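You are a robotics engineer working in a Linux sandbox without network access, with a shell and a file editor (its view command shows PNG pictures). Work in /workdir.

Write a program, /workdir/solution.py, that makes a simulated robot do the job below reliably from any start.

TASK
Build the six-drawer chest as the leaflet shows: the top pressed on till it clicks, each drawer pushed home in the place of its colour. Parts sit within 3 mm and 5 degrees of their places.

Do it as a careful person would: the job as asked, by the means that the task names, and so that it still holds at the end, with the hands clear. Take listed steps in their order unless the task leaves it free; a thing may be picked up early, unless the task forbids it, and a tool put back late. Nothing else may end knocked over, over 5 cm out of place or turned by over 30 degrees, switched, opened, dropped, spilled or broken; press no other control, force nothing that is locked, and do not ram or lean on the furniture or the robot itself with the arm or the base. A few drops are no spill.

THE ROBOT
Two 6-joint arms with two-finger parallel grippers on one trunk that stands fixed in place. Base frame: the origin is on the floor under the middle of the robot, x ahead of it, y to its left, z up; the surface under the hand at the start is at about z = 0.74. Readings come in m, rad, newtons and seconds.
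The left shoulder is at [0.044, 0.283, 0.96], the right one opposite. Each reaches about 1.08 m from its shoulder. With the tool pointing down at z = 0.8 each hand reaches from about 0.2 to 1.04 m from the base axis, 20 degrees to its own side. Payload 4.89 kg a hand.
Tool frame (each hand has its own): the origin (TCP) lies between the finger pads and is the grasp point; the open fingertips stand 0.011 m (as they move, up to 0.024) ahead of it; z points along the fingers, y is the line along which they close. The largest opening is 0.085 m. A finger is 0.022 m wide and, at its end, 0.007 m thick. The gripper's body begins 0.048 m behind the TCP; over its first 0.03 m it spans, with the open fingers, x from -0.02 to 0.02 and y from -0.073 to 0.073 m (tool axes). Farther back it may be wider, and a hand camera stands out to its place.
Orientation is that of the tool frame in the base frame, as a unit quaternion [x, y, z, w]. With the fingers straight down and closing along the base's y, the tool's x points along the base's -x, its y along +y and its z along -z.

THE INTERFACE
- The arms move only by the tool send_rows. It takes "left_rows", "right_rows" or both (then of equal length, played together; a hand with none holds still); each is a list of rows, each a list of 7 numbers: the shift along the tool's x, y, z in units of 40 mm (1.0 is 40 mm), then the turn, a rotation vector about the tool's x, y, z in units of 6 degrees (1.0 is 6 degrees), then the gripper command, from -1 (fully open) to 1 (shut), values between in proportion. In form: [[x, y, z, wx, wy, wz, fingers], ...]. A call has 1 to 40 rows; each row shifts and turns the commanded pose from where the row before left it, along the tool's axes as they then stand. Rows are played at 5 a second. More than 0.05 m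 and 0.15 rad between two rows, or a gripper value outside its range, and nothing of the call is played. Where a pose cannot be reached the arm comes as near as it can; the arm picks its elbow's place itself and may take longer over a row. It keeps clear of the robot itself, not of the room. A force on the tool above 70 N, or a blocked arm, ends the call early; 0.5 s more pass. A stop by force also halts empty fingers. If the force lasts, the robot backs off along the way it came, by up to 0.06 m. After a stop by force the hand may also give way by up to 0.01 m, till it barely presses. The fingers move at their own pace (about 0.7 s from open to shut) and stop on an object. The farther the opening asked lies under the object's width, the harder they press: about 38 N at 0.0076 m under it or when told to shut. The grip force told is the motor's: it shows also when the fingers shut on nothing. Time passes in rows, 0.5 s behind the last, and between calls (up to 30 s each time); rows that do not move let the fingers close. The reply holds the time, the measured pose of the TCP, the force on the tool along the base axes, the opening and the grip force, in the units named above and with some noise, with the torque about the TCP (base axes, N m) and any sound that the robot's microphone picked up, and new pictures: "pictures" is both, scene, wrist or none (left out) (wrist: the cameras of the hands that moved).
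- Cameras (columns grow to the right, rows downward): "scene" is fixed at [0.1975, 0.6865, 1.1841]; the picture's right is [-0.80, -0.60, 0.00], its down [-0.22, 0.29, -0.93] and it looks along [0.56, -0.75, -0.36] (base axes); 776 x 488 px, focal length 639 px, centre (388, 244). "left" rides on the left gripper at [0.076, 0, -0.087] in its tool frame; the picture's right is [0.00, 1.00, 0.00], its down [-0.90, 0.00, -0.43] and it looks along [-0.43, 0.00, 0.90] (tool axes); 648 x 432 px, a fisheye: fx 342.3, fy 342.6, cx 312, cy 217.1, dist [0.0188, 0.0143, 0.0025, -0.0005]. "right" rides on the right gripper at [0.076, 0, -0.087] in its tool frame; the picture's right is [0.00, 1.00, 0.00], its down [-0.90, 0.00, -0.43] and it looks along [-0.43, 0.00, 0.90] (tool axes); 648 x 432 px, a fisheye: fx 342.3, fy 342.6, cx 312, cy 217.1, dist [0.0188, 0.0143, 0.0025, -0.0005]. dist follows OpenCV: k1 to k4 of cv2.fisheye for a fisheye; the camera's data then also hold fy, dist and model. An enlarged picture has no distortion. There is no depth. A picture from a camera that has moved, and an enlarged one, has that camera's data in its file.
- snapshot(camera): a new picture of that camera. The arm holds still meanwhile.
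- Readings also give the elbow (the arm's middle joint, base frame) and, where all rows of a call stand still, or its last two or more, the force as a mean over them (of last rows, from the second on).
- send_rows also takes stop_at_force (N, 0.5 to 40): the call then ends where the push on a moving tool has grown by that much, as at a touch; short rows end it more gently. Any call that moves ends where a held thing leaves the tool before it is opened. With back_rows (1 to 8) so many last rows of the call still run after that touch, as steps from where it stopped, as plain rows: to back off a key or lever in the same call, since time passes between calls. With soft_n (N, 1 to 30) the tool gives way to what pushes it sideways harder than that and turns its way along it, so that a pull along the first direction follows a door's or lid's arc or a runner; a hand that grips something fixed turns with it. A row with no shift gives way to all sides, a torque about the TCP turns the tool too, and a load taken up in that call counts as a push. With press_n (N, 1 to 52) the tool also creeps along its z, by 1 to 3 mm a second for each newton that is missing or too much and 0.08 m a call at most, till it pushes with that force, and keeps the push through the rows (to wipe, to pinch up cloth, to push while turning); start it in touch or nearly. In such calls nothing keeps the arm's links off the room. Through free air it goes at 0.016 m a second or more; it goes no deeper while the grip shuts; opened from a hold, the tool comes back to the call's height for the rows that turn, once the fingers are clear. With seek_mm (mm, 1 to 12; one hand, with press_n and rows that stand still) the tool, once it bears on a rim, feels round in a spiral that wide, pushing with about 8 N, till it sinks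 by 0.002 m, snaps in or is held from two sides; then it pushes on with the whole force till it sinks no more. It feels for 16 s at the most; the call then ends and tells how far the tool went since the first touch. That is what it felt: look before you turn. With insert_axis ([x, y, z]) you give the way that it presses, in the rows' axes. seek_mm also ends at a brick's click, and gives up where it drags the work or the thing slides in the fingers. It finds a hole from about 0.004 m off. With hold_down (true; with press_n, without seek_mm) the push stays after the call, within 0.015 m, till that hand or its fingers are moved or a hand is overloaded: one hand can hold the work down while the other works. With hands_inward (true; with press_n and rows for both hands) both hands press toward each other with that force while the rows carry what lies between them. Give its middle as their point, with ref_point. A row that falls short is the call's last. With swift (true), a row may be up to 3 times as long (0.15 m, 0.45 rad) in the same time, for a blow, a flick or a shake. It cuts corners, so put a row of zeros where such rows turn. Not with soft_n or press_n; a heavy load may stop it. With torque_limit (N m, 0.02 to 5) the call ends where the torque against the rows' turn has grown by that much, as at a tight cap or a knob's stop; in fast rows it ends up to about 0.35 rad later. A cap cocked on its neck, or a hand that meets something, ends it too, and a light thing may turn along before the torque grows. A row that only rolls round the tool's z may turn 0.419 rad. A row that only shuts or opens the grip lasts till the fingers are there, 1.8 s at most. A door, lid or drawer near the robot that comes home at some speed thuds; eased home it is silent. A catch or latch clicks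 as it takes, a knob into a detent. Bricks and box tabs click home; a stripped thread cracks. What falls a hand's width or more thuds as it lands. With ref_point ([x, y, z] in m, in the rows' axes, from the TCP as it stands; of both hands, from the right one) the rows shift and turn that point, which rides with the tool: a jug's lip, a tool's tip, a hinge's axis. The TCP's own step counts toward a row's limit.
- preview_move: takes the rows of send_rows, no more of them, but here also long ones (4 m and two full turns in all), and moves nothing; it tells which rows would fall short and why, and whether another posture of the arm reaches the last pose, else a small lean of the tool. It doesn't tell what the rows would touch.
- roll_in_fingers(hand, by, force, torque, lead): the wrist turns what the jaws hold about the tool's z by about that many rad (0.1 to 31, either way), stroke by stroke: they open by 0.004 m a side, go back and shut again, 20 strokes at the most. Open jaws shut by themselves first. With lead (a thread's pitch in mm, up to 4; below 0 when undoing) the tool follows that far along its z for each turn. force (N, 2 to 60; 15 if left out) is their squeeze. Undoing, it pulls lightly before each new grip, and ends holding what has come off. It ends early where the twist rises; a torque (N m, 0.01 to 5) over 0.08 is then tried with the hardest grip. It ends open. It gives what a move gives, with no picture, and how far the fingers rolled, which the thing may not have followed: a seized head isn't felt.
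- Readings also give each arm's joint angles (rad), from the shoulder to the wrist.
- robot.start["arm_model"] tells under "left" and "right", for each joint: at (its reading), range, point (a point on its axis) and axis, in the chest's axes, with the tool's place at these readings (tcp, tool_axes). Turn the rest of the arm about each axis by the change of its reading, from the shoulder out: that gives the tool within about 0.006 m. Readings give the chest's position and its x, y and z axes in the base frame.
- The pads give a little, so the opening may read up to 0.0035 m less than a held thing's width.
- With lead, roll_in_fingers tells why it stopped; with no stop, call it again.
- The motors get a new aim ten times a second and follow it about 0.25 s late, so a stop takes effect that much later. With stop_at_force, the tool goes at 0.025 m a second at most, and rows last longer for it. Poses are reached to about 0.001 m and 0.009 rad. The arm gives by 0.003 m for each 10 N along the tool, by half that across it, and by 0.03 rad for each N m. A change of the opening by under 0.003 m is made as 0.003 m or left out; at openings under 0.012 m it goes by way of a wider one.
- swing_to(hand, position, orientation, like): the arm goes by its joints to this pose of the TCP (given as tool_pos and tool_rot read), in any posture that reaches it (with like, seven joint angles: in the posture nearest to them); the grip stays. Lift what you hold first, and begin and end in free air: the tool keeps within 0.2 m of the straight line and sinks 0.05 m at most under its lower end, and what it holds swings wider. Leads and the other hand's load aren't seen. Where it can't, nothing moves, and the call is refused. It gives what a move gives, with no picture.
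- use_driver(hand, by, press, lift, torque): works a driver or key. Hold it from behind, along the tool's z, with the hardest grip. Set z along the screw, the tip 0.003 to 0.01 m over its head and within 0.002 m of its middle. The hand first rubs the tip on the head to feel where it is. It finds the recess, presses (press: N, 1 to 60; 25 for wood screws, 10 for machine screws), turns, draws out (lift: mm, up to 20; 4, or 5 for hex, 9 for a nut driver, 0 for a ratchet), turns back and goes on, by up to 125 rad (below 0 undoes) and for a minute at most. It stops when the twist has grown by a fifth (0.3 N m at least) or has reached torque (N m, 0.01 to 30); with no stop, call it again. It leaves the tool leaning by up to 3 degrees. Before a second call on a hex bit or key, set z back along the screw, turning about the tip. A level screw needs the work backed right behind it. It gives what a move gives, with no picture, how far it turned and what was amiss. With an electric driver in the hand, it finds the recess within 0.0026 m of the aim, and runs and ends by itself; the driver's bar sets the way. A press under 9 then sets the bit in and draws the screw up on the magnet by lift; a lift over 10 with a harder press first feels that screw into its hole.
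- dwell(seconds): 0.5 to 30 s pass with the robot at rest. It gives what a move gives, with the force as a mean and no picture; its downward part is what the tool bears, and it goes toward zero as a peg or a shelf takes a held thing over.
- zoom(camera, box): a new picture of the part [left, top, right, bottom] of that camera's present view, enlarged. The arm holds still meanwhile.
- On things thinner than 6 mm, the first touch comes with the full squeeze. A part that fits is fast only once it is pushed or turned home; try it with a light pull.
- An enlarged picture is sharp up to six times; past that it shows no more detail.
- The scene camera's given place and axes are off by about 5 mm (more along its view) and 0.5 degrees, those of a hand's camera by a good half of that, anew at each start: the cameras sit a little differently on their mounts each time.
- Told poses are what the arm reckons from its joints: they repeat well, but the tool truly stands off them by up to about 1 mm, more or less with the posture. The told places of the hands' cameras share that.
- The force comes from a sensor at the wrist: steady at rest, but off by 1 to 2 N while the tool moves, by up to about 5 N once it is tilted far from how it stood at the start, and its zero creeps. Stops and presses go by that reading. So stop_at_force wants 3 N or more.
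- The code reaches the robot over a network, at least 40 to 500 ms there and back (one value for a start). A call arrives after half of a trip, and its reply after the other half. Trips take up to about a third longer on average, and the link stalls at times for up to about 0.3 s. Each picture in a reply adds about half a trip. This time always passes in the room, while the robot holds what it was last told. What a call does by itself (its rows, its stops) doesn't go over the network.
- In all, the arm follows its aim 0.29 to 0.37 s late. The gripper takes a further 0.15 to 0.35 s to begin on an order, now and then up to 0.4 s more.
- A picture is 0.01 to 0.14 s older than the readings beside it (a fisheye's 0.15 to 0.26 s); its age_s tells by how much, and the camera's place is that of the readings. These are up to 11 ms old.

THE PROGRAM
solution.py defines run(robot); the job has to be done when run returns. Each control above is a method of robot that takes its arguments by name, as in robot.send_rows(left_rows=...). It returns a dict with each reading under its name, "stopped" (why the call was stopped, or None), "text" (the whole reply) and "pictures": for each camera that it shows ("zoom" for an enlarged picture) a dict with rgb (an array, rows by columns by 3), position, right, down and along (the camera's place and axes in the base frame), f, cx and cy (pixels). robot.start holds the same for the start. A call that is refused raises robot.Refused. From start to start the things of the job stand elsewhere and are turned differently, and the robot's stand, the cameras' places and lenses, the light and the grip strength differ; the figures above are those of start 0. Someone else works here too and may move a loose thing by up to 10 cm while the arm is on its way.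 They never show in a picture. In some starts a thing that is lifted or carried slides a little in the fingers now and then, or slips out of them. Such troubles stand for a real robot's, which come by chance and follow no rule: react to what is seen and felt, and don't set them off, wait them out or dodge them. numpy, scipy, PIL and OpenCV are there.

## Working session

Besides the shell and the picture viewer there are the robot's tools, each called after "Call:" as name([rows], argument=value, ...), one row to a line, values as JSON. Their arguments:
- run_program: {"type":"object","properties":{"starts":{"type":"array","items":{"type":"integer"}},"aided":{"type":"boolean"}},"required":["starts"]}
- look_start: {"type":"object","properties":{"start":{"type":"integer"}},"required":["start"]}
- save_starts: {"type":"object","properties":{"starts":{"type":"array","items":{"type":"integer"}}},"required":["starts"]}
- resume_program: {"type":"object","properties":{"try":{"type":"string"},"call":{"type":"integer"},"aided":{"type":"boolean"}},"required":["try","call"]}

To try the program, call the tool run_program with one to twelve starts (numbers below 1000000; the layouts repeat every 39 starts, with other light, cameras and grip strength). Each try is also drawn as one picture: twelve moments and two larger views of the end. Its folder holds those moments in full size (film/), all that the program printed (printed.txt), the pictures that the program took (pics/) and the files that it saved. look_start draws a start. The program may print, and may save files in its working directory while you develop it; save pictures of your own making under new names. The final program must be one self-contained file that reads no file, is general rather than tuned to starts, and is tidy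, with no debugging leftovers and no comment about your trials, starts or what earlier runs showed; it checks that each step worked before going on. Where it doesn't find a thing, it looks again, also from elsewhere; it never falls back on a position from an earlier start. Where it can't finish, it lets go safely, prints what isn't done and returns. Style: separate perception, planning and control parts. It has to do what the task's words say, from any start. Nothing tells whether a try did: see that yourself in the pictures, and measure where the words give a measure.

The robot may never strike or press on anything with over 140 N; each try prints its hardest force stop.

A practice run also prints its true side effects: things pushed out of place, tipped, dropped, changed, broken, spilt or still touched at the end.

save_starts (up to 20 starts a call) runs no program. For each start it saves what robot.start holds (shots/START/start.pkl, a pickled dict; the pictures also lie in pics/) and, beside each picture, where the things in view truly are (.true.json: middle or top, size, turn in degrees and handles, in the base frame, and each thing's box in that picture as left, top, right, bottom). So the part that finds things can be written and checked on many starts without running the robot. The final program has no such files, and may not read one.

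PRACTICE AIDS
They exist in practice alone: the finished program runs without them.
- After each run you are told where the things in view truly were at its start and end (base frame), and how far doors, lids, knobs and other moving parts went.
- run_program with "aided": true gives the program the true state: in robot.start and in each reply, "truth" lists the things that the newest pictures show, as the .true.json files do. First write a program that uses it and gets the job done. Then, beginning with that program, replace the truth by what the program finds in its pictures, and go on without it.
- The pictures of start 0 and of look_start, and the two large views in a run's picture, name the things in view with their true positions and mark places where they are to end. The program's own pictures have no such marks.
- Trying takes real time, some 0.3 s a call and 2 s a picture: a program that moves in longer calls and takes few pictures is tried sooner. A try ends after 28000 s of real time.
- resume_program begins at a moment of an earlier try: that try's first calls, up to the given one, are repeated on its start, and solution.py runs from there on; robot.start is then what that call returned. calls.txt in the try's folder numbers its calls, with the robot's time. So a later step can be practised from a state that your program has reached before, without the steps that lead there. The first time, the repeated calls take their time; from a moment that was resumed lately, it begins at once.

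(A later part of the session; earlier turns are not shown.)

```bash
cd /workdir && sed -n 1,300p src/p2_perception.py
```

```text
# ======================================================================================
# Perception
# ======================================================================================

def told_pose(picture):
    axes = np.array([picture["right"], picture["down"], picture["along"]]).T
    return pose(1000 * np.asarray(picture["position"]), Rotation.from_matrix(axes).as_matrix())


def colour_masks(rgb):
    """Where a picture is clearly red, yellow or blue; where it is tinted so, even under glare; where grey or white."""
    red, green, blue = cv2.GaussianBlur(rgb, (0, 0), 0.8).astype(np.float32).transpose(2, 0, 1) + 4
    masks = {"red": (red > 1.55 * green) & (blue > 0.6 * green) & (red > 1.4 * blue),
             "yellow": (red < 1.7 * green) & (blue < 0.58 * green),
             "blue": (blue > 1.3 * red) & (blue > 1.15 * green),
             "grey": (red < 1.3 * blue) & (blue < 1.45 * red)}
    masks["tinted"] = (masks["red"] | (blue < 0.68 * green) | ((red > 1.12 * green) & (blue > 0.9 * green))
                       | ((blue > 1.14 * red) & (blue > 1.06 * green)))
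    masks["white"] = masks["grey"] & (blue > min(np.median(red), 150))
    return masks


class Camera:
    """The camera on one hand, and how it truly sits on its mount."""

    def __init__(self, robot, hand, tool):
        self.robot, self.hand = robot, hand
        self.lens = robot.snapshot(camera=hand)["pictures"][hand]
        self.on_tool = inverse(tool) @ told_pose(self.lens)
        self.mount_error = np.eye(4)

    def fisheye_pixels(self, tool, points):
        local = transform(inverse(tool @ self.on_tool @ self.mount_error), points)
        radius = np.hypot(local[:, 0], local[:, 1]) + 1e-9
        angle = np.arctan2(radius, local[:, 2])
        bent = angle * np.polyval([*self.lens["dist"][::-1], 1], angle ** 2)
        focal, centre = (self.lens["f"], self.lens["fy"]), (self.lens["cx"], self.lens["cy"])
        return local[:, :2] * (bent / radius)[:, None] * focal + centre

    def look(self, tool, points, blockers):
        """An enlarged picture of the points, as far as they are in view."""
        height, width = self.lens["rgb"].shape[:2]
        pixels = np.clip(self.fisheye_pixels(tool, points), 0, (width, height))
        low, high = pixels.min(0), pixels.max(0)
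        size = np.minimum(np.maximum(high - low + 12, 64), (width, height))
        corner = np.clip((low + high - size) / 2, 0, (width, height) - size)
        box = [int(value) for value in (*corner, *(corner + size))]
        return View(self.robot.zoom(camera=self.hand, box=box)["pictures"]["zoom"], self, blockers)


class View:
    """An undistorted picture with its camera's pose, and the grippers that may stand in it."""

    DIRECTIONS = 8

    def __init__(self, picture, camera, blockers):
        self.rgb, self.camera, self.blockers = np.ascontiguousarray(picture["rgb"]), camera, blockers
        self.focal, self.centre = picture["f"], np.array([picture["cx"], picture["cy"]])
        self.told = told_pose(picture)
        self.arm_error = np.eye(4)
        self.colours = colour_masks(self.rgb)
        self._tones, self._distances = {}, None

    @property
    def pose(self):
        return self.told @ self.camera.mount_error @ self.arm_error

    def project(self, points):
        """The points' pixels, and whether they lie within the picture."""
        local = transform(inverse(self.pose), points)
        pixels = self.focal * local[..., :2] / np.maximum(local[..., 2:], 1) + self.centre
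        inside = (local[..., 2] > 20) & (pixels > 4).all(-1) & (pixels < np.array(self.rgb.shape[1::-1]) - 4).all(-1)
        return pixels, inside

    def ray(self, pixel):
        return unit(np.insert((pixel - self.centre) / self.focal, 2, 1, axis=-1) @ self.pose[:3, :3].T)

    def tones(self, blur):
        """The picture, smoothed, on a scale where dark and light edges count alike."""
        if blur not in self._tones:
            self._tones[blur] = cv2.GaussianBlur(20 * np.sqrt(self.rgb.astype(np.float32) + 8), (0, 0), blur)
        return self._tones[blur]

    def edge_distances(self):
        """For each direction of edge, how far each pixel lies from such an edge."""
        if self._distances is None:
            slopes = np.array([cv2.Sobel(self.tones(1.0), cv2.CV_32F, *order) for order in ((1, 0), (0, 1))])
            strongest = (slopes ** 2).sum(0).argmax(2)[None, ..., None]
            across, down = np.take_along_axis(slopes, strongest, 3)[..., 0]
            edges = cv2.Canny(across.astype(np.int16), down.astype(np.int16), 16, 28, L2gradient=True) > 0
            direction = np.degrees(np.arctan2(down, across)) + 90
            self._distances = np.array([
                cv2.distanceTransform(np.uint8(~(edges & (np.abs(wrap(2 * (direction - angle))) < 44))), cv2.DIST_L2, 3)
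                for angle in np.arange(self.DIRECTIONS) * 180 / self.DIRECTIONS])
        return self._distances

    def corners(self):
        """Where two straight edges meet: the ray to each such corner, and the normals of the planes through its edges."""
        tones = np.uint8(np.clip(self.tones(0.6) - 70, 0, 255))
        found = [cv2.createLineSegmentDetector().detect(tones[..., channel].copy())[0] for channel in (0, 2)]
        ends = np.vstack([np.zeros((0, 1, 4)), *(each for each in found if each is not None)]).reshape(-1, 2, 2) + 0.5
        ends = ends[np.linalg.norm(ends[:, 1] - ends[:, 0], axis=1) > 18]
        ends = np.vstack([ends, ends[:, ::-1]])
        along = unit(ends[:, 1] - ends[:, 0])
        meeting = np.linalg.norm(ends[:, None, 0] - ends[:, 0], axis=2) < 13
        pairs = np.argwhere(meeting & (along @ (along[:, ::-1] * (1, -1)).T > 0.3))
        planes = unit(np.cross(self.ray(ends[:, 0]), self.ray(ends[:, 1])))[pairs]
        return unit(np.cross(planes[:, 0], planes[:, 1])), planes

    def edges_across(self, pixels, normals, reach, blur):
        """The strongest edges along each normal: their offsets in pixels, and their strengths up to 1."""
        steps = np.arange(-reach, reach + 1)
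        profile = 0
        for aside in (-2, 0, 2):
            spots = pixels + aside * normals[:, ::-1] * (1, -1) - 0.5
            spots = np.float32(spots[:, None] + steps[:, None] * normals[:, None])
            profile = profile + cv2.remap(self.tones(blur), spots[..., 0], spots[..., 1], cv2.INTER_LINEAR,
                                          borderMode=cv2.BORDER_REPLICATE) / 3
        slope = np.linalg.norm(profile[:, 2:] - profile[:, :-2], axis=2) / 2
        before, here, after = slope[:, :-2], slope[:, 1:-1], slope[:, 2:]
        peak = (here > before) & (here >= after) & (here > 1.8 / np.sqrt(blur))
        offsets = steps[2:-2] + peak * 0.5 * (before - after) / np.minimum(before - 2 * here + after, -1e-6)
        strengths = peak * here / (here + 5)
        best = np.argsort(-strengths, axis=1)[:, :6]
        return np.take_along_axis(offsets, best, 1), np.take_along_axis(strengths, best, 1)


class Sighting:
    """The edges of one body that one view should show."""

    def __init__(self, view, body, others, edges=None):
        self.view, self.body = view, body
        edges = body.shape.edges if edges is None else edges
        edges = edges[view.project(transform(body.pose, edges[:, :3]))[1]]
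        solids = Boxes.joined([view.blockers, *(each.solid for each in {body, *others})])
        self.edges = edges[~solids.hide(transform(body.pose, edges[:, :3]), view.pose[:3, 3])]

    def measure(self, scale):
        """Looks for edges within a few times scale of where the body's pose puts them.

        Gives for each edge point its place, the direction in space across the edge, the offsets
        of the edges found along it, their strengths and how exactly they can be told.
        """
        view = self.view
        points = transform(self.body.pose, self.edges[:, :3])
        rays = points - view.pose[:3, 3]
        across = np.cross(rays, self.edges[:, 3:] @ self.body.pose[:3, :3].T)
        across /= np.linalg.norm(across, axis=1, keepdims=True) + 1e-9
        normals = across @ view.pose[:3, :2]
        normals /= np.linalg.norm(normals, axis=1, keepdims=True) + 1e-9
        pixels, inside = view.project(points)
        density = np.maximum(((view.project(points + 0.01 * across)[0] - pixels) * normals).sum(1) / 0.01, 0.05)
        typical = scale * np.median(density)
        offsets, strengths = view.edges_across(pixels, normals, int(max(6, 3 * typical + 3)), max(1, round(typical / 4)))
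        return points, across, offsets / density[:, None], strengths * inside[:, None], np.maximum(scale, 0.6 / density)


def count_edges(body, views, others, edges, scale):
    """How many edge points of a body the views show where its pose puts them, and how many they should show."""
    found = total = 0
    for view in views:
        sighting = Sighting(view, body, others, edges)
        if len(sighting.edges):
            _, _, offsets, strengths, widths = sighting.measure(scale)
            found += ((np.abs(offsets) < 1.6 * widths[:, None]) & (strengths > 0)).any(1).sum()
            total += len(offsets)
    return found, total


def support(body, views, others=(), edges=None, least=0.3):
    """The share of the body's visible edges that the views bear out.

    It is lessened where less than the share least of all the edges is visible.
    """
    edges = body.shape.edges if edges is None else edges
    found, total = count_edges(body, views, others, edges, 0.2)
    return found / max(total, least * len(edges))


def refine(views, bodies, freedom, scales, others=(), arm_error=(0.5, 0.05), mount_error=None):
    """Moves bodies so that their edges fall on those in the views.

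    freedom maps each body that may move to the spreads of its shift and turn (own axes) and the
    point that it turns about; the other bodies only help to place the views. Each view may be
    off by arm_error, and with mount_error the cameras' mounts are calibrated as well.
    """
    priors = {body: spreads for body, (spreads, _) in freedom.items()}
    priors.update({view: np.repeat(arm_error, 3) for view in views})
    if mount_error:
        priors.update({view.camera: np.repeat(mount_error, 3) for view in views})
    slots = {key: slice(6 * index, 6 * index + 6) for index, key in enumerate(priors)}
    stiffness = np.concatenate(list(priors.values())) ** -2.0
    total = np.zeros(len(stiffness))
    for view in views:
        view.arm_error = np.eye(4)

    def leverage(matrix, points, across):
        return np.hstack([across @ matrix[:3, :3],
                          np.radians(np.cross(points - matrix[:3, 3], across) @ matrix[:3, :3])])

    for stage, scale in enumerate(scales):
        if stage % 3 == 0:
            sightings = [Sighting(view, body, [*bodies, *others]) for view in views for body in bodies]
            sightings = [sighting for sighting in sightings if len(sighting.edges)]
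        if not sightings:
            return
        blocks = []
        for sighting in sightings:
            view, body = sighting.view, sighting.body
            points, across, *found = sighting.measure(scale)
            slopes = np.zeros((len(points), len(total)))
            if body in freedom:
                slopes[:, slots[body]] = leverage(body.pose @ pose(freedom[body][1]), points, across)
            for key in {view, view.camera} & set(slots):
                slopes[:, slots[key]] = -leverage(view.pose, points, across)
            blocks.append((slopes, *found))
        step = robust_step(*map(np.concatenate, zip(*blocks)), stiffness, total)
        total += step
        for key, slot in slots.items():
            motion = pose(step[slot][:3]) @ turn(*step[slot][3:])
            if key in freedom:
                key.pose = key.pose @ about(freedom[key][1], motion)
            elif key in views:
                key.arm_error = key.arm_error @ motion
            else:
                key.mount_error = key.mount_error @ motion


def robust_step(slopes, offsets, strengths, widths, stiffness, total):
    """Least squares in which each edge point leans on the found edges that suit it best."""
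    step = np.zeros(len(total))
    for _ in range(8):
        shares = strengths * np.exp(-0.5 * ((offsets - (slopes @ step)[:, None]) / widths[:, None]) ** 2)
        shares /= shares.sum(1, keepdims=True) + 0.05
        weights = 0.1 / widths ** 2      # neighbouring points on an edge are far from independent
        normal = slopes.T @ (slopes * (weights * shares.sum(1))[:, None]) + np.diag(stiffness)
        step = np.linalg.solve(normal, slopes.T @ (weights * (shares * offsets).sum(1)) - stiffness * total)
    return step


def placed(points, poses):
    """The points under each of many poses."""
    return points @ poses[:, :3, :3].swapaxes(1, 2) + poses[:, None, :3, 3]


def colour_scores(shape, poses, view):
    """For each pose, the share of the shape's inner points that have its look."""
    pixels, inside = view.project(placed(shape.inner, poses))
    pixels = np.where(inside[..., None], pixels, 0).astype(int)
    return (view.colours[shape.look][pixels[..., 1], pixels[..., 0]] & inside).mean(1)


def outline_scores(outline, poses, view, tolerance):
    """For each pose, how much of the outline lies within tolerance of an edge that runs the same way."""
    pixels, inside = view.project(placed(outline[:, :3], poses))
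    along = view.project(placed(outline[:, :3] + outline[:, 3:6], poses))[0] - pixels
    rays = (view.pose[:3, 3] - poses[:, None, :3, 3]) @ poses[:, :3, :3] - outline[:, :3]
    facing = np.einsum("npk,pfk->npf", rays, outline[:, 6:12].reshape(-1, 2, 3)).max(2) > 0
    direction = np.rint(np.arctan2(along[..., 1], along[..., 0]) / np.pi * View.DIRECTIONS).astype(int)
    pixels = np.where(inside[..., None], pixels, 0).astype(int)
    apart = view.edge_distances()[direction % View.DIRECTIONS, pixels[..., 1], pixels[..., 0]]
    apart = apart * np.linalg.norm(rays[:, :1], axis=2) / view.focal
    return (np.exp(-0.5 * (apart / tolerance) ** 2) * (inside & facing)).sum(1) / (facing.sum(1) + 1)


def rank_poses(shape, poses, views, by_all=False):
    """The more promising of many poses, best first.

    Each is judged by the view that suits it best, or by all that face it; then two at least must.
    """
    def scores(score):
        table = np.zeros((len(views), len(poses)))
        for view, row in zip(views, table):
            shown = np.flatnonzero(view.project(placed(shape.centre[None], poses)[:, 0])[1])
            if by_all:
                shown = shown[faces(view, shape, poses[shown])]
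            for batch in np.array_split(shown, len(shown) // 2000 + 1):
                row[batch] = score(poses[batch], view) + 1e-6
        return table.sum(0) / np.maximum((table > 0).sum(0), 2) if by_all else table.max(0)

    poses = poses[scores(lambda batch, view: colour_scores(shape, batch, view)) >= 0.6]
    for points in (24, 200):
        order = np.argsort(-scores(lambda batch, view: outline_scores(shape.outline[:points], batch, view, 2.5)))
        poses = poses[order[:6000]]
    return poses


def faces(view, shape, poses):
    """For each pose, whether the view has most of the shape in it, and not edge-on."""
    points = placed(shape.inner, poses)
    slant = (unit(points.mean(1) - view.pose[:3, 3]) * (poses[:, :3, :3] @ shape.normal)).sum(1)
    return (view.project(points)[1].mean(1) > 0.6) & (np.abs(slant) > 0.2)


def distinct(shape, poses, apart):
    """Yields the poses in their order, but for those that lie near an earlier one."""
    while len(poses):
        yield poses[0]
        ends = placed(shape.inner[[0, -1]], poses)
        poses = poses[np.linalg.norm(ends - ends[0], axis=2).max(1) > apart]
```

```bash
cd /workdir && sed -n 300,600p src/p2_perception.py
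```

```text
        poses = poses[np.linalg.norm(ends - ends[0], axis=2).max(1) > apart]


def level_poses(shape, views, middle, half_size, yaws):
    """Level poses at the height of middle, all over a region, wherever the views show the shape's look."""
    spots = grid(spread(half_size[0], 4), spread(half_size[1], 4), (0,)) + middle
    coloured = np.zeros(len(spots), bool)
    for view in views:
        pixels, inside = view.project(spots + (0, 0, shape.centre[2]))
        pixels = np.where(inside[:, None], pixels, 0).astype(int)
        coloured |= cv2.dilate(np.uint8(view.colours[shape.look]), np.ones((9, 9)))[pixels[:, 1], pixels[:, 0]] & inside > 0
    turned = np.array([turn(z=yaw) @ shift(*-shape.centre[:2]) for yaw in yaws])
    poses = np.repeat(turned[None], coloured.sum(), 0)
    poses[..., :3, 3] += spots[coloured, None]
    return poses.reshape(-1, 4, 4)


COARSE_TO_FINE = (3, 2, 1.3, 0.8, 0.5, 0.3, 0.2)
FIXED = 1e-3
LYING = (6, 6, 1.0, FIXED, FIXED, 6)
STANDING = (6, 6, 1.0, 1.5, 0.3, 6)
FOUND = 0.6                         # the least support of a part that counts as seen
FOUND_LEVEL = {DRAWER: 0.68, SHELF: 0.8, TOP: 0.8}      # less may mean that such a part does not lie level


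def resting_freedom(body):
    return {body: (STANDING if body.shape in (UPRIGHT, BACK) else LYING, body.shape.centre * (1, 1, 0))}


def showing(body, views):
    return [view for view in views if view.project(transform(body.pose, body.shape.inner))[1].mean() > 0.6]


def fit_resting(body, views, others, arm_error=(0.5, 0.05), least=0.3):
    """Refines the pose of a part that rests on the board; gives its support.

    A drawer's two ends are much alike: it has to fit clearly better one way round than the other.
    """
    def fit(start):
        guess = Body(body.shape, start)
        refine(views, [guess], resting_freedom(guess), COARSE_TO_FINE, others, arm_error)
        return support(guess, views, others, least=least), guess.pose

    views, margin = showing(body, views), np.inf
    fits = [fit(body.pose)]
    if body.shape is DRAWER:
        same, opposite, reversal = fits, [], about(DRAWER.centre, turn(z=180))
        for along in (0, -8, 8):
            same += [fit(body.pose @ shift(along))] if along else []
            opposite += [fit(same[0][1] @ reversal @ shift(along + x)) for x in (-1, 1.5)]
            margin = abs(max(rating for rating, _ in same) - max(rating for rating, _ in opposite))
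            if margin > 0.08:
                break
        fits = same + opposite
    debug_print("    resting fits", [round(float(each[0]), 2) for each in fits])  # DBG
    rating, body.pose = max(fits, key=lambda each: each[0])
    return rating * (margin > 0.05)


def fit_to_chest(part, spreads, pivot, starts, chest, views, others):
    """Refines where a part and the chest are, one against the other; gives the part's support.

    The starting poses are tried in turn till one fits well; else the best is kept.
    """
    freedom = {part: (spreads, pivot), chest: ((1, 1, 0.6, FIXED, FIXED, 0.4), (0, 0, 0))}
    datum, fits = chest.pose, []
    for start in starts:
        part.pose, chest.pose = start, datum
        refine(views, [part, chest], freedom, (*COARSE_TO_FINE, 0.12, 0.12), others)
        fits.append((support(part, views, [chest, *others], least=0.08), part.pose, chest.pose))
        if fits[-1][0] >= 0.8:
            break
    debug_print("    fits", [round(float(fit[0]), 2) for fit in fits])  # DBG
    rating, part.pose, chest.pose = max(fits, key=lambda fit: fit[0])
    return rating


def fit_held(part, tool, outward, chest, views, others):
    """Fits a held part, which can slide along the pads and turn about their normal, but hardly otherwise.

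    The holding hand's own camera has a pinched sheet edge-on, and alone tells nothing of such a slide.
    """
    def starts():
        yield expected
        turned = np.array([about(in_part[:3, 3], turn(*angle * normal)) for angle in spread(30, 2)])
        slid = np.array([pose(way) for way in grid(spread(60, 3), spread(15, 3)) @ (np.cross(normal, outward), outward)])
        poses = expected @ (turned[:, None] @ slid).reshape(-1, 4, 4)
        scores = sum(outline_scores(part.shape.outline[:120], poses, view, 1.5) for view in views)
        yield from itertools.islice(distinct(part.shape, poses[np.argsort(-scores)], 5), 5)

    expected, in_part = part.pose, inverse(part.pose) @ tool
    normal = np.abs(in_part[:3, 1]).round()
    edge_on = len(views) == 1 and part.shape in (BACK, TOP, SHELF) and normal @ part.shape.normal
    slide, twist = (FIXED, FIXED) if edge_on else (3.0, 4.0)
    spreads = (*np.where(normal, 0.4, slide), *np.where(normal, twist, 0.6))
    return fit_to_chest(part, spreads, in_part[:3, 3], [expected] if edge_on else starts(), chest, views, others)


def fit_inserted(part, seat, outward, distances, chest, views, others):
    """Fits a part that stands out of its seat by about one of the distances."""
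    starts = [chest.pose @ seat @ pose(distance * outward) for distance in distances]
    spreads = (*np.maximum((0.5, 1.0, 0.3), 4 * np.abs(outward)), 0.6, 0.6, 0.8)
    return fit_to_chest(part, spreads, part.shape.centre, starts, chest, views, others)


def shows_front(body, view):
    """Whether the front of a shelf or a drawer has its colour in the view; true of the other parts."""
    if not len(body.shape.front):
        return True
    points = transform(body.pose, body.shape.front)
    pixels, inside = view.project(points)
    columns, rows = pixels[inside & ~Boxes.joined([view.blockers, body.solid]).hide(points, view.pose[:3, 3])].astype(int).T
    debug_print("    front", len(rows), view.colours[body.colour if body.shape is DRAWER else body.shape.look][rows, columns].sum())  # DBG
    return 2 * view.colours[body.colour if body.shape is DRAWER else body.shape.look][rows, columns].sum() > max(len(rows), 4)


def drawer_colour(body, views):
    inside = transform(body.pose, grid(range(2, 112, 4), range(-26, 27, 4), (15,)))
    votes = np.zeros(len(DRAWER_COLOURS))
    for view in views:
        pixels, shown = view.project(inside)
        columns, rows = pixels[shown].astype(int).T
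        votes += [view.colours[colour][rows, columns].sum() for colour in DRAWER_COLOURS]
    return DRAWER_COLOURS[votes.argmax()]


def find(shape, views, poses, count, others=(), likely=(), arm_error=(0.5, 0.05)):
    """Up to count parts of one kind that rest at the likely poses or near any of the others, where no other part does."""
    def outside(body):
        return poses[body.hull.distances(placed(shape.centre[None], poses)[:, 0]) > 7]

    for other in others:
        poses = outside(other)
    poses, found = np.array([*likely, *rank_poses(shape, poses, views)]), []
    for attempt in range(count + len(likely) + 6):
        if len(found) == count or not len(poses):
            break
        body = Body(shape, poses[0])
        rating = fit_resting(body, views, others, arm_error)
        debug_print("  candidate", body.name, describe(body.pose), round(rating, 2))  # DBG
        ends = placed(shape.inner[[0, -1]], poses)
        poses = poses[np.linalg.norm(ends - ends[0], axis=2).max(1) > (12 if attempt >= len(likely) else 0)]
        if rating >= FOUND_LEVEL.get(shape, FOUND) and stands_free(body, [*others, *found]):
            identify(body, views, others)
            found.append(body)
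            poses = outside(body)
    return found


def stands_free(body, others):
    """Whether a body takes up no space that others do."""
    return body.solid.clearance(Boxes.joined(other.solid for other in others)) > -2.5


def identify(body, views, others):
    """Tells a drawer's colour, and the front of a top or a shelf."""
    if body.shape is DRAWER:
        body.colour = drawer_colour(body, views)
    elif len(body.shape.marks):
        right_way_round(body, views, others)


def space_corners(views):
    """A pose at each right-angled corner that the views agree on, with x and y along its edges."""
    frames, corners = [np.zeros((0, 4, 4))], {view: view.corners() for view in views}
    for first, second in itertools.permutations(views, 2):
        (rays, planes), (other_rays, other_planes) = corners[first], corners[second]
        base = second.pose[:3, 3] - first.pose[:3, 3]
        if not 40 < np.linalg.norm(base) < 450:
            continue
        mine, theirs = np.nonzero(np.abs(unit(np.cross(rays, base)) @ other_rays.T) < 0.004)
        rays, planes, other_rays, other_planes = rays[mine], planes[mine], other_rays[theirs], other_planes[theirs]
        across = np.cross(rays, other_rays)
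        depths = (np.cross(base, other_rays) * across).sum(1) / ((across ** 2).sum(1) + 1e-9)
        # The edge whose two planes cross more steeply fixes the other one, which is square to it.
        crossed = np.cross(planes, other_planes)
        steepness = np.linalg.norm(crossed, axis=2, keepdims=True)
        edges = unit(np.where(steepness > steepness[:, ::-1], crossed, np.cross(crossed[:, ::-1], planes)))
        edges *= np.sign((np.cross(rays[:, None], edges) * planes).sum(2, keepdims=True))
        agreement = (unit(np.cross(other_rays[:, None], edges)) * other_planes).sum(2).min(1)
        good = (depths > 150) & (depths < 750) & (steepness.max((1, 2)) > 0.1) & (agreement > np.cos(np.radians(3)))
        frames.append([pose(first.pose[:3, 3] + depth * ray, np.array([*pair, np.cross(*pair)]).T)
                       for depth, ray, pair in zip(depths[good], rays[good], edges[good])] or frames[0])
    frames = np.concatenate(frames)
    cells = np.rint(frames[:, :3] * (8, 8, 0, 1 / 3)).reshape(-1, 12)
    _, firsts, votes = np.unique(cells, axis=0, return_index=True, return_counts=True)
    return frames[firsts[votes > 1]]


def fit_fallen(body, views, others):
    """Refines the pose of a part that may lie anyhow; gives its support, which needs its length and its width."""
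    views = [view for view in views if faces(view, body.shape, body.pose[None])[0]]
    if len(views) < 2:
        return 0.0
    refine(views, [body], {body: ((6,) * 6, body.shape.centre)}, COARSE_TO_FINE, others)
    edges = body.shape.edges
    return np.sqrt(np.prod([support(body, views, others, edges[edges[:, 3 + axis] > 0.999], least=0.6)
                            for axis in np.flatnonzero(body.shape.normal == 0)]))


def fallen_candidates(shape, views, corners, others):
    """What may be a fallen part with one of the corners; each is given with its support."""
    poses = (corners[:, None] @ np.linalg.inv(shape.corners)).reshape(-1, 4, 4)
    poses = rank_poses(shape, poses[placed(shape.inner, poses)[..., 2].min(1) > TABLE_HEIGHT - 3], views, by_all=True)
    for _ in range(6):
        if len(poses):
            body = Body(shape, poses[0])
            rating = fit_fallen(body, views, others)
            debug_print("  fallen?", body.name, describe(body.pose), round(rating, 2), stands_free(body, others))  # DBG
            if rating > FOUND - 0.15 and stands_free(body, others):
                yield rating, body
            middles, normals = placed(shape.hull.centres[:1], poses)[:, 0], poses[:, :3, :3] @ shape.normal
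            poses = poses[(np.linalg.norm(middles - middles[0], axis=1) > 10) | (np.abs(normals @ normals[0]) < 0.97)]


def right_way_up(body, views, others):
    """Fits a fallen part, whose outline is much the same four ways round; gives its support."""
    def evidence(guess):
        rating = fit_fallen(guess, views, others)
        found, total = count_edges(guess, views, others, shape.all_edges, 0.4)
        debug_print("  way up", describe(guess.pose), round(rating, 2), found, total - found)  # DBG
        return 2 * found - total, rating, guess.pose

    shape = body.shape
    fit_fallen(body, views, others)
    guesses = [Body(shape, body.pose @ motion) for motion in (np.eye(4), *shape.half_turns)]
    _, rating, best = max(map(evidence, guesses), key=lambda each: each[0])
    body.pose = max((best @ motion for motion in shape.symmetries), key=lambda each: each[0, 0] + 2 * each[2, 2])
    identify(body, views, others)
    return rating


def right_way_round(body, views, others):
    """Turns a top or a shelf end for end if its marks show at the other end; tells if they showed."""
    reversed_pose = body.pose @ about(body.shape.centre, turn(z=180))
    ratings = [support(Body(body.shape, each), views, others, body.shape.marks, least=0.5)
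               for each in (body.pose, reversed_pose)]
    debug_print("  marks", body.name, np.round(ratings, 2))  # DBG
    if ratings[1] > ratings[0] + 0.25:
        body.pose = reversed_pose
    return abs(ratings[1] - ratings[0]) > 0.25


def read_leaflet(view, least_fill):
    """Finds the drawing of the finished chest: six fronts in two columns, two of each colour.

    Gives the colours by row from the bottom and by column from the left, and the drawing's
    pixel; or None.
    """
    masks = np.array([view.colours[colour] for colour in DRAWER_COLOURS])
    coloured = cv2.morphologyEx(np.uint8(masks.any(0)), cv2.MORPH_OPEN, np.ones((2, 2)))
    joint = int(view.focal / 100) + 1
    count, labels = cv2.connectedComponents(cv2.dilate(coloured, np.ones((joint, joint))))
    up = view.pose[2, :2] / np.linalg.norm(view.pose[2, :2])
    right = np.array([-up[1], up[0]])
    best_fill, best = least_fill, None
    for label in range(1, count):
        pixels = np.argwhere((labels == label) & (coloured > 0))[:, ::-1]
        if len(pixels) < 250 or not masks[:, pixels[:, 1], pixels[:, 0]].any(1).all():
            continue
        corners = [pixels[np.argmax(pixels @ (across * right + height * up))]
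                   for across, height in ((-1, -1), (1, -1), (1, 1), (-1, 1))]
        if not 0.8 < np.linalg.norm(corners[1] - corners[0]) / (np.linalg.norm(corners[3] - corners[0]) + 1) < 2.2:
            continue
        warp = cv2.getPerspectiveTransform(np.float32(corners), np.float32([(0, 0), (60, 0), (60, 60), (0, 60)]))
        fills = np.array([cv2.warpPerspective(np.float32(mask), warp, (60, 60)).reshape(3, 20, 2, 30).mean((1, 3))
                          for mask in masks])
        winners = fills.argmax(0)
        fill = (2 * fills.max(0) - fills.sum(0)).min()
        debug_print("  leaflet cluster", pixels.mean(0).round(), len(pixels), winners.tolist(), round(fill, 2))  # DBG
        if fill > best_fill and (np.bincount(winners.ravel(), minlength=3) == 2).all():
            best_fill, best = fill, ([[DRAWER_COLOURS[index] for index in row] for row in winners], np.mean(corners, 0))
    return best


def triangulate(sightlines):
    """The point nearest to some lines, each given by a point and a direction."""
    across = [np.eye(3) - np.outer(direction, direction) for _, direction in sightlines]
    return np.linalg.solve(sum(across), sum(matrix @ point for matrix, (point, _) in zip(across, sightlines)))
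```

```bash
cd /workdir && cat src/p3_planning.py
```

```text
# ======================================================================================
# Planning
# ======================================================================================

class Reach:
    """The geometry of one arm: a turning base, two long links and three wrist joints."""

    SLACK = 10.0                    # kept back from the stretched-out arm
    BEND_LIMIT = 67.0               # how far the tool may lean out of the arm's plane
    ROLL_LIMIT = 170.0

    def __init__(self, model, chest_position):
        points, axes = 1000 * (np.array(model["point"]) + chest_position), np.array(model["axis"])
        flat = points - np.outer(points @ axes[1], axes[1])
        self.base = points[0]
        self.aside = (points[6] - points[0]) @ axes[1]
        self.links = np.linalg.norm(flat[3] - flat[1]), np.linalg.norm(flat[4] - flat[3])
        self.wrist_length = abs((points[6] - points[5]) @ axes[5])
        self.tool_length = (1000 * (np.array(model["tcp"]) + chest_position) - points[5]) @ model["tool_axes"][2]

    def posture(self, tool):
        """The base's turn, the end of the forearm, and the two bends of the wrist."""
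        last = tool[:3, 3] - self.tool_length * tool[:3, 2]
        x, y, _ = last - self.base
        swing = np.arctan2(y, x) - np.arcsin(self.aside / max(np.hypot(x, y), 200))
        normal = np.array([-np.sin(swing), np.cos(swing), 0])
        link = np.cross(tool[:3, 2], normal)
        first = last - self.wrist_length * link / np.linalg.norm(link)
        return np.degrees(swing), first - self.aside * normal, first, last

    def spare(self, tool):
        """How much farther the arm could stretch or its wrist turn, at 5 mm a degree; negative beyond its limits."""
        swing, forearm_end, first, last = self.posture(tool)
        bend = np.degrees(np.arcsin(min(abs(tool[:3, 2] @ turn(z=swing)[:3, 1]), 1)))
        roll = np.degrees(np.arccos(-tool[:3, 0] @ unit(last - first)))
        return min(sum(self.links) - self.SLACK - np.linalg.norm(forearm_end - self.base),
                   5 * (self.BEND_LIMIT - bend), 5 * (self.ROLL_LIMIT - roll))

    def boxes(self, tool):
        """The forearm and the wrist."""
        _, forearm_end, first, last = self.posture(tool)
        span = forearm_end - self.base
        length = min(np.linalg.norm(span), sum(self.links))
        along = span / np.linalg.norm(span)
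        upward = np.array([0, 0, 1]) - along[2] * along
        foot = (length ** 2 + self.links[0] ** 2 - self.links[1] ** 2) / (2 * length)
        rise = np.sqrt(max(self.links[0] ** 2 - foot ** 2, 0))
        elbow = self.base + foot * along + rise * upward / np.linalg.norm(upward)
        rods = []
        for start, end in ((elbow, forearm_end), (forearm_end, first), (first, last)):
            rod_length = np.linalg.norm(end - start)
            placed = pose(start, Rotation.align_vectors([end - start], [(0, 0, 1)])[0].as_matrix())
            rods.append(Boxes.spanning([((-45, 45), (-45, 45), (-55, rod_length + 45))]).at(placed))
        return Boxes.joined(rods)

    def between(self, start, end, step, angle_step):
        """Poses along a straight line, turning the way round that the wrist allows."""
        def coordinates(tool):
            lean = Rotation.align_vectors([tool[:3, 2]], [(0, 0, -1)])[0]
            swing = self.posture(tool)[0]
            yaw = heading(pose(rotation=lean.inv().as_matrix()) @ tool @ turn(y=180))
            return np.array([*tool[:3, 3], *lean.as_rotvec(degrees=True), swing + wrap(yaw - swing)])

        first = coordinates(start)
        change = coordinates(end) - first
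        angle = np.linalg.norm(change[3:6]) + abs(change[6])
        count = int(max(np.linalg.norm(change[:3]) / step, angle / angle_step) - 1e-6) + 1
        return [pose(each[:3]) @ turn(*each[3:6]) @ tool_pose((0, 0, 0), each[6], 0)
                for each in first + np.outer(np.arange(1, count + 1) / count, change)]


def plan_route(reach, start, goal, clearance, margin=14.0):
    """Corner poses of a free way from start to goal: straight, over the top or by a detour; else None."""
    def raised(tool, height):
        corner = shift(z=max(height - tool[2, 3], 0)) @ tool
        inward = (reach.base - tool[:3, 3]) * (1, 1, 0)
        for _ in range(20):
            if reach.spare(corner) < 0:
                corner = pose(10 * inward / np.linalg.norm(inward)) @ corner
        return corner

    def free(first, last):
        tools = reach.between(first, last, 12, 4)
        for tool in tools[::-4] + tools:
            needed = min(margin, *(room - 0.5 + 0.15 * max(np.linalg.norm(tool[:3, 3] - end[:3, 3]) - 40, 0)
                                   for end, room in ends))
            if reach.spare(tool) < least_spare or clearance(tool) < needed:
                return False
        return True

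    ends = [(start, clearance(start)), (goal, clearance(goal))]
    least_spare = min(reach.spare(start), 0) - 3
    if reach.spare(goal) < 0 or ends[1][1] < -2:
        return None
    if free(start, goal):
        return [goal]
    for height in min(start[2, 3], goal[2, 3]) + np.arange(40, 480, 40):
        corners = [start, raised(start, height), raised(goal, height), goal]
        if all(free(*leg) for leg in (corners[1:3], corners[:2], corners[2:])):
            return corners[1:]
    return detour(reach, start, goal, free)


def detour(reach, start, goal, free, tries=250):
    """Grows free ways out of both ends, through random corners above the line between them, till two meet."""
    def nearest(ways):
        return ways[:1] + sorted(ways[1:], key=lambda way: np.linalg.norm(offset(way[-1], corner)[0]))[:3]

    dice = np.random.default_rng(0)
    line = reach.between(start, goal, 20, 10)
    outward, back = [[start]], [[goal]]
    for _ in range(tries):
        place, stance = (line[dice.choice((0, -1, dice.integers(len(line))))] for _ in range(2))
        righting = Rotation.align_vectors([(0, 0, -1)], [stance[:3, 2]])[0] ** dice.choice((0, 0, 0.5, 1))
        corner = pose(place[:3, 3] + dice.uniform((-140, -180, 20), (100, 180, 240)), righting.as_matrix() @ stance[:3, :3])
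        joins = [next((way for way in nearest(ways) if free(way[-1], corner)), None) for ways in (outward, back)]
        if all(joins):
            return [*joins[0][1:], corner, *joins[1][::-1]]
        for ways, way in zip((outward, back), joins):
            if way:
                ways.append([*way, corner])
    return None


SIGHT = np.array([-0.2, 0, 0.98])   # in the tool's axes, where the fingers leave the hand's camera a free view


def viewing_pose(target, yaw, pitch, distance):
    tool = tool_pose((0, 0, 0), yaw, pitch)
    return pose(target - transform(tool, np.array([76, 0, -87]) + distance * SIGHT)) @ tool


def facing_view(part, blockers, side):
    """The yaw and the pitch, as seen from the other side, that show most of a held part's face."""
    def shown(view):
        direction = tool_pose((0, 0, 0), *view)[:3, :3] @ SIGHT
        hidden = blockers.hide(transform(part.pose, part.shape.inner), part.centre - 300 * direction)
        return round(min(abs(direction @ part.pose[:3, :3] @ part.shape.normal), 0.55) * (1 - hidden.mean()), 1)

    return max(((side * yaw, pitch) for pitch in (40, 10) for yaw in (30, 75, -15)), key=shown)


def most_different(tools, count):
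    """Some of the poses, turned as far from one another as they can be."""
    chosen = tools[:1]
    while len(chosen) < min(count, len(tools)):
        chosen.append(max(tools, key=lambda tool: min(np.linalg.norm(offset(tool, each)[1]) for each in chosen)))
    return chosen


HOVER = 55.0                        # how far from a part a hand begins to close in, and how far it lifts it

# The bench stands in a corner: the two walls and the window with its sill, relative to the frame.
ROOM = Boxes.spanning([((-2000, 600), (-900, -720), (-750, 1500)), ((420, 600), (-900, 1500), (-750, 1500)),
                       ((-2000, -456), (-720, -512), (540, 1500))])


class Scene:
    """What is known to stand on the table."""

    def __init__(self):
        self.frame = None
        self.datum = None           # the frame's pose as the survey found it
        self.parts = []
        self.colours = None         # of the drawers, by row from the bottom and column from the left
        self.leaflet = Boxes.spanning([])
        self.stands = Boxes.spanning([])
        self.homes = []             # the parts as they were laid out
        self.surveyed = False

    @property
    def bodies(self):
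        return [self.frame, *self.parts] if self.frame else []

    @property
    def board_height(self):
        return self.frame.pose[2, 3] if self.frame else TABLE_HEIGHT + BOARD_THICKNESS

    def without(self, *bodies):
        return [body for body in self.bodies if body not in bodies]

    def built_in(self, *ignored):
        return [part for part in self.parts if part.seat is not None and part not in ignored]

    def loose(self, *ignored):
        return [part for part in self.parts if part.seat is None and part not in ignored]

    def missing(self):
        """The kind of each part whose place is not known."""
        return [shape for shape, count in KIT.items() for _ in range(count - sum(part.shape is shape for part in self.parts))]

    def chest(self, *ignored):
        """The frame with what is built into it, as one body."""
        return Body(assembled(self.built_in(*ignored)), self.datum)

    def move_frame(self, frame_pose):
        self.frame.pose = frame_pose
        for part in self.built_in():
            part.pose = frame_pose @ part.seat

    def rests_level(self, body):
        """Whether a part lies the right way up on the board or on its stand."""
        height = self.board_height + (RISER_HEIGHT if body.shape is SHELF else 0)
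        return body.pose[2, 2] > 0.999 and abs(body.pose[2, 3] - height) < 3

    def note_homes(self):
        self.homes = [copy.copy(body) for body in self.bodies if self.rests_level(body)]
        self.stands = Boxes.joined(Boxes.spanning(STANDS.get(home.shape, [])).at(home.pose) for home in self.homes)

    def free_places(self, places, drawers, *spaces):
        """Those of the places where one of the drawers would lie clear of all else, and of the spaces."""
        taken = Boxes.joined([self.obstacles(*drawers if len(drawers) == 1 else ()), *spaces])
        return [place for place in places if DRAWER.hull.at(shift(z=7) @ place).clearance(taken) > 6]

    def resting_places(self, part, taken_from):
        """Where a held part can be put back: where it was taken from, or where one of its kind was laid out."""
        others = Boxes.joined(body.hull for body in self.without(part))
        return [home.pose for home in (Body(part.shape, taken_from), *self.homes)
                if home.shape is part.shape and self.rests_level(home) and home.hull.clearance(others) > -1]

    def lifted_free(self, part):
        """The part's pose at the end of a straight lift that frees it from what it lies among."""
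        if not self.rests_level(part):
            obstacles = self.obstacles(part)
            resting = min(part.solid.clearance(obstacles), 0)
            slants = [axis for axis in (*part.pose[:3, :3].T, *-part.pose[:3, :3].T, np.array((-1, 0, 0))) if axis[2] > -0.1]
            for direction in ((0, 0, 1), *(unit(axis + (0, 0, rise)) for rise in (1, 0) for axis in slants)):
                for way in np.outer(range(5, 170, 5), direction):
                    room = part.solid.at(pose(way)).clearance(obstacles, 15)
                    if room < resting - 1.5:
                        break
                    if room > 12 and np.linalg.norm(way) >= HOVER:
                        return pose(way) @ part.pose
        return shift(z=HOVER) @ part.pose

    @property
    def walls(self):
        return ROOM.at(self.frame.pose) if self.frame else Boxes.spanning([])

    def obstacles(self, *ignored):
        """The table and what is on it; till the survey is done, all that could stand there."""
        height = self.board_height + (-BOARD_THICKNESS if self.surveyed else 255)
        table = Boxes.spanning([((450, 1400), (-1000, 1000), (500, height))])
        return Boxes.joined([table, self.stands, self.leaflet, *(body.hull for body in self.without(*ignored))])


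@dataclass
class Step:
    """One part to build in: its seat relative to the frame, and the height of the opening above the seat."""
    title: str
    shape: Shape
    seat: np.ndarray
    colour: str = "grey"
    headroom: float = np.inf

    @property
    def outward(self):
        """The way out of the seat."""
        return np.array((-1, 0, 0) if self.shape in (SHELF, DRAWER) else (0, 0, 1))

    def suits(self, part):
        return (part.shape, part.colour) == (self.shape, self.colour)


def leaflet_steps(colours):
    """The steps in the leaflet's order, with the drawers' colours by row and column."""
    sides = list(zip(("left", "right"), COLUMNS))
    steps = [Step(f"the {side} upright", UPRIGHT, shift(-1.5, y, FLOOR))
             for side, y in zip(("right", "middle", "left"), POST_ROWS)]
    steps.append(Step("the back sheet", BACK, shift(54.6, 0, FLOOR) @ turn(z=-90)))
    steps.append(Step("the top", TOP, shift(z=POST_TOP)))
    for row, z in zip(("lower", "upper"), RIB_TOPS):
        steps += [Step(f"the {row} {side} shelf", SHELF, shift(FRONT + 1, y, z)) for side, y in sides]
    floors, ceilings = (FLOOR, *np.add(RIB_TOPS, SHELF_THICKNESS)), (*np.subtract(RIB_TOPS, LIP), POST_TOP)
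    for row, pair, floor, ceiling in zip(("bottom", "middle", "top"), colours, floors, ceilings):
        steps += [Step(f"the {row} {side} drawer", DRAWER, shift(FRONT, y, floor), colour, ceiling - floor)
                  for (side, y), colour in zip(sides, pair)]
    return steps


def feeding_path(step):
    """Poses, relative to the seat, that feed a shelf or a drawer in as far as the fingers can follow.

    A shelf goes in well above its ribs. A drawer has little room under the lip of the shelf
    above: tilted, it tucks its upper rear edge under the lip, and then lifts the lower one in.
    """
    if step.shape is SHELF:
        return [shift(-out, 0, 7) for out in (134, 120, 28)]
    low = min(step.headroom - 31.5, 2.0)
    return [shift(x, 0, z) @ turn(y=tilt) @ shift(-112) for x, z, tilt in (
        (-26, low, 10), (-11, low, 10), (-2.2, low, 10), (-2.2, 1.9, 10), (4, 1.7, 5), (14, 1.2, 0), (69, 1.2, 0))]


def way_in(step):
    """Poses, relative to the seat, through which a hand has to be able to carry the step's part."""
    if step.shape in (SHELF, DRAWER):
        return feeding_path(step)
    return [shift(z=z) for z in {UPRIGHT: (0, 134), BACK: (40, 134), TOP: (0, 25)}[step.shape]]


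# Places on the board, relative to the frame, where a drawer can wait, and where it can be taken anew the right way round.
SPARE_PLACES = [shift(x, y) @ turn(z=yaw) @ shift(-52) for yaw in (0, -45, -90)
                for y in (*range(-160, -440, -20), 65, -65) for x in (-160, -110, -60, 0)]
TURNING_PLACES = [shift(-160, -10) @ turn(z=yaw) @ shift(-52) for yaw in (0, 25, -25, 50, -50)]


def lane(step):
    """The space in front of an opening that a part and the fingers need, relative to the frame."""
    return Boxes.spanning([((-170, 0), (-52, 52), (-12, 60))]).at(step.seat)


@dataclass(eq=False)
class Grip:
    """A way to hold a part.

    It has the tool's pose relative to the part, the part's width between the pads, the opening
    before the grasp, and the direction, in the part's axes, that the hand comes from.
    """
    tool: np.ndarray
    width: float
    opening: float
    outward: tuple = (0, 0, 1)

    def approach(self, *distances):
        """The tool's poses, relative to the part, at these distances from the grip."""
        return [pose(distance * np.array(self.outward)) @ self.tool for distance in distances]

    def turned(self, motion):
        return Grip(motion @ self.tool, self.width, self.opening, motion[:3, :3] @ self.outward)

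    def swept(self):
        """The space that the gripper takes, relative to the part, as it closes in and grips."""
        opened = gripper_boxes(self.opening)
        return Boxes.joined([gripper_boxes(self.width).at(self.tool), *map(opened.at, self.approach(0, 20, HOVER))])


UPRIGHT_GRIP = Grip(tool_pose((0, 0, 113), 0, 45), 9, 32)
# The back sheet leaves its rack held by one end of its upper edge, and goes into the frame held by the other.
BACK_GRIPS = Grip(tool_pose((-45, 0, 120), 0, 45), 3, 32), Grip(tool_pose((33, 0, 120), 180, 50), 3, 32)
TOP_GRIPS = [Grip(tool_pose((-1.4, 0, 37), yaw, pitch), 14, 45) for yaw in (-90, 90) for pitch in (0, 12, 24)]
# Across the front end, with the fingertips just clear of the board.
SHELF_GRIP = Grip(tool_pose((5, 0, 14.5), 0, 35), 55.2, 68)


def drawer_grip(along, yaw, pitch, opening=66):
    return Grip(tool_pose((along, 0, 30), yaw, pitch), 53.8, opening)


def drawer_grips():
    """The ways to hold a drawer only to move it: across its body, else by one wall."""
    across = [drawer_grip(along, yaw, pitch, opening) for along, yaw, pitch, opening
              in itertools.product((25, 55, 90), (0, 180), (0, 15, 30), (68, 61))]
    by_side = [Grip(tool_pose((55, side * 25.65, 36), yaw, pitch), 2.5, 16)
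               for side, yaw, pitch in itertools.product((-1, 1), (0, 180), (0, 20))]
    by_back = [Grip(tool_pose((109, 0, 36), yaw, pitch), 6, 20) for yaw, pitch in itertools.product((-90, 90), (0, 15))]
    return across, by_side + by_back


# The grips by which the parts can be built in, and those that take them as they are laid out.
BUILDING_GRIPS = {UPRIGHT: [UPRIGHT_GRIP], BACK: BACK_GRIPS[1:], TOP: TOP_GRIPS, SHELF: [SHELF_GRIP],
                  DRAWER: [drawer_grip(18, 0, 25, opening) for opening in (68, 61)]}
FETCHING_GRIPS = {**BUILDING_GRIPS, BACK: BACK_GRIPS[:1]}


def rim_grips(span, axis):
    """Grips on the four rims of a box that is squeezed along one axis; each comes with its depth."""
    box, axes = Boxes.spanning([span]), np.eye(3)
    middle, half = box.centres[0], box.halves[0]
    width = 2 * half[axis]
    for rim, side, place, pitch, flip, depth in itertools.product(
            {0, 1, 2} - {axis}, (-1, 1), (0, -1, 1), (0, -22.5, 22.5, -45, 45), (1, -1), (4.5, 9, 16, 24)):
        outward, closing = side * axes[rim], flip * axes[axis]
        along = np.cross(closing, -outward)
        spot = middle + outward * half + place * along * np.maximum(half - 14, 0)
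        corner = fingertip(width) * np.cos(np.radians(pitch)) + 11 * abs(np.sin(np.radians(pitch)))
        tool = pose(spot + (corner - depth) * outward, np.array([along, closing, -outward]).T) @ turn(y=pitch)
        yield depth, Grip(tool, width, width + 14, outward)


@functools.cache
def all_grips(shape):
    """The grips that a kind of part allows: those that fetch it, then the deep ones near its middle, then the others."""
    rated = [(min(depth, 16) - 0.08 * np.linalg.norm(grip.tool[:3, 3] - shape.hull.centres[0]), grip)
             for pinch in shape.pinches for depth, grip in rim_grips(*pinch) if grip.swept.clearance(shape.solid, 5) > -0.6]
    return [*FETCHING_GRIPS[shape], *(grip for _, grip in sorted(rated, key=lambda each: -each[0]))]


def meeting_turns(left_grip, right_grip):
    """How a part may be turned while both hands hold it, each from above and from its own side."""
    tools = np.array([left_grip.tool, right_grip.tool])
    wrists = placed(np.array([(0, 0, -150)]), tools)[:, 0]
    aligned = pose(rotation=Rotation.align_vectors(
        [(0, 1, 0), (0, 0, -1)], [wrists[0] - wrists[1], tools[:, :3, 2].sum(0) + 1e-3], (np.inf, 1))[0].as_matrix())
    turns = (turn(z=yaw) @ turn(y=-lean) @ aligned for yaw in (0, 25, -25) for lean in (0, 30, 60, -30))
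    return [each for each in turns if (each @ tools)[:, 2, 2].max() < 0.1]


def squared(part_pose, tool, grip):
    """Where a part goes when the pads close on it: square to them and midway between them."""
    in_hand = inverse(tool) @ part_pose
    normal = in_hand[:3, :3] @ grip.tool[:3, 1]
    motion = pose(rotation=Rotation.align_vectors([(0, 1, 0)], [normal])[0].as_matrix())
    in_hand = motion @ in_hand
    in_hand[1, 3] -= transform(in_hand, grip.tool[:3, 3])[1]
    return tool @ in_hand


def pushing_poses(shape):
    """Ways for the shut fingers to touch a part so as to push it home, relative to the part."""
    def corner_at(point, yaw, pitch):
        return tool_pose(point, yaw, pitch) @ shift(11 * np.sign(pitch), 0, -fingertip(0))

    if shape is SHELF:
        return [corner_at((0, 0, -1), 0, 35)]
    if shape is DRAWER:
        return [corner_at((KNOB[0][0], 0, np.mean(KNOB[2])), 0, 35)]
    point, yaws = ((-1.4, 0, 36), (90, -90)) if shape is TOP else ((0, 0, 118), (0, 180))
    return [tool_pose(point, yaw, pitch) @ shift(-11 * np.sign(pitch), 0, -fingertip(0))
            for pitch in (0, 12, 24, 36) for yaw in yaws]
```

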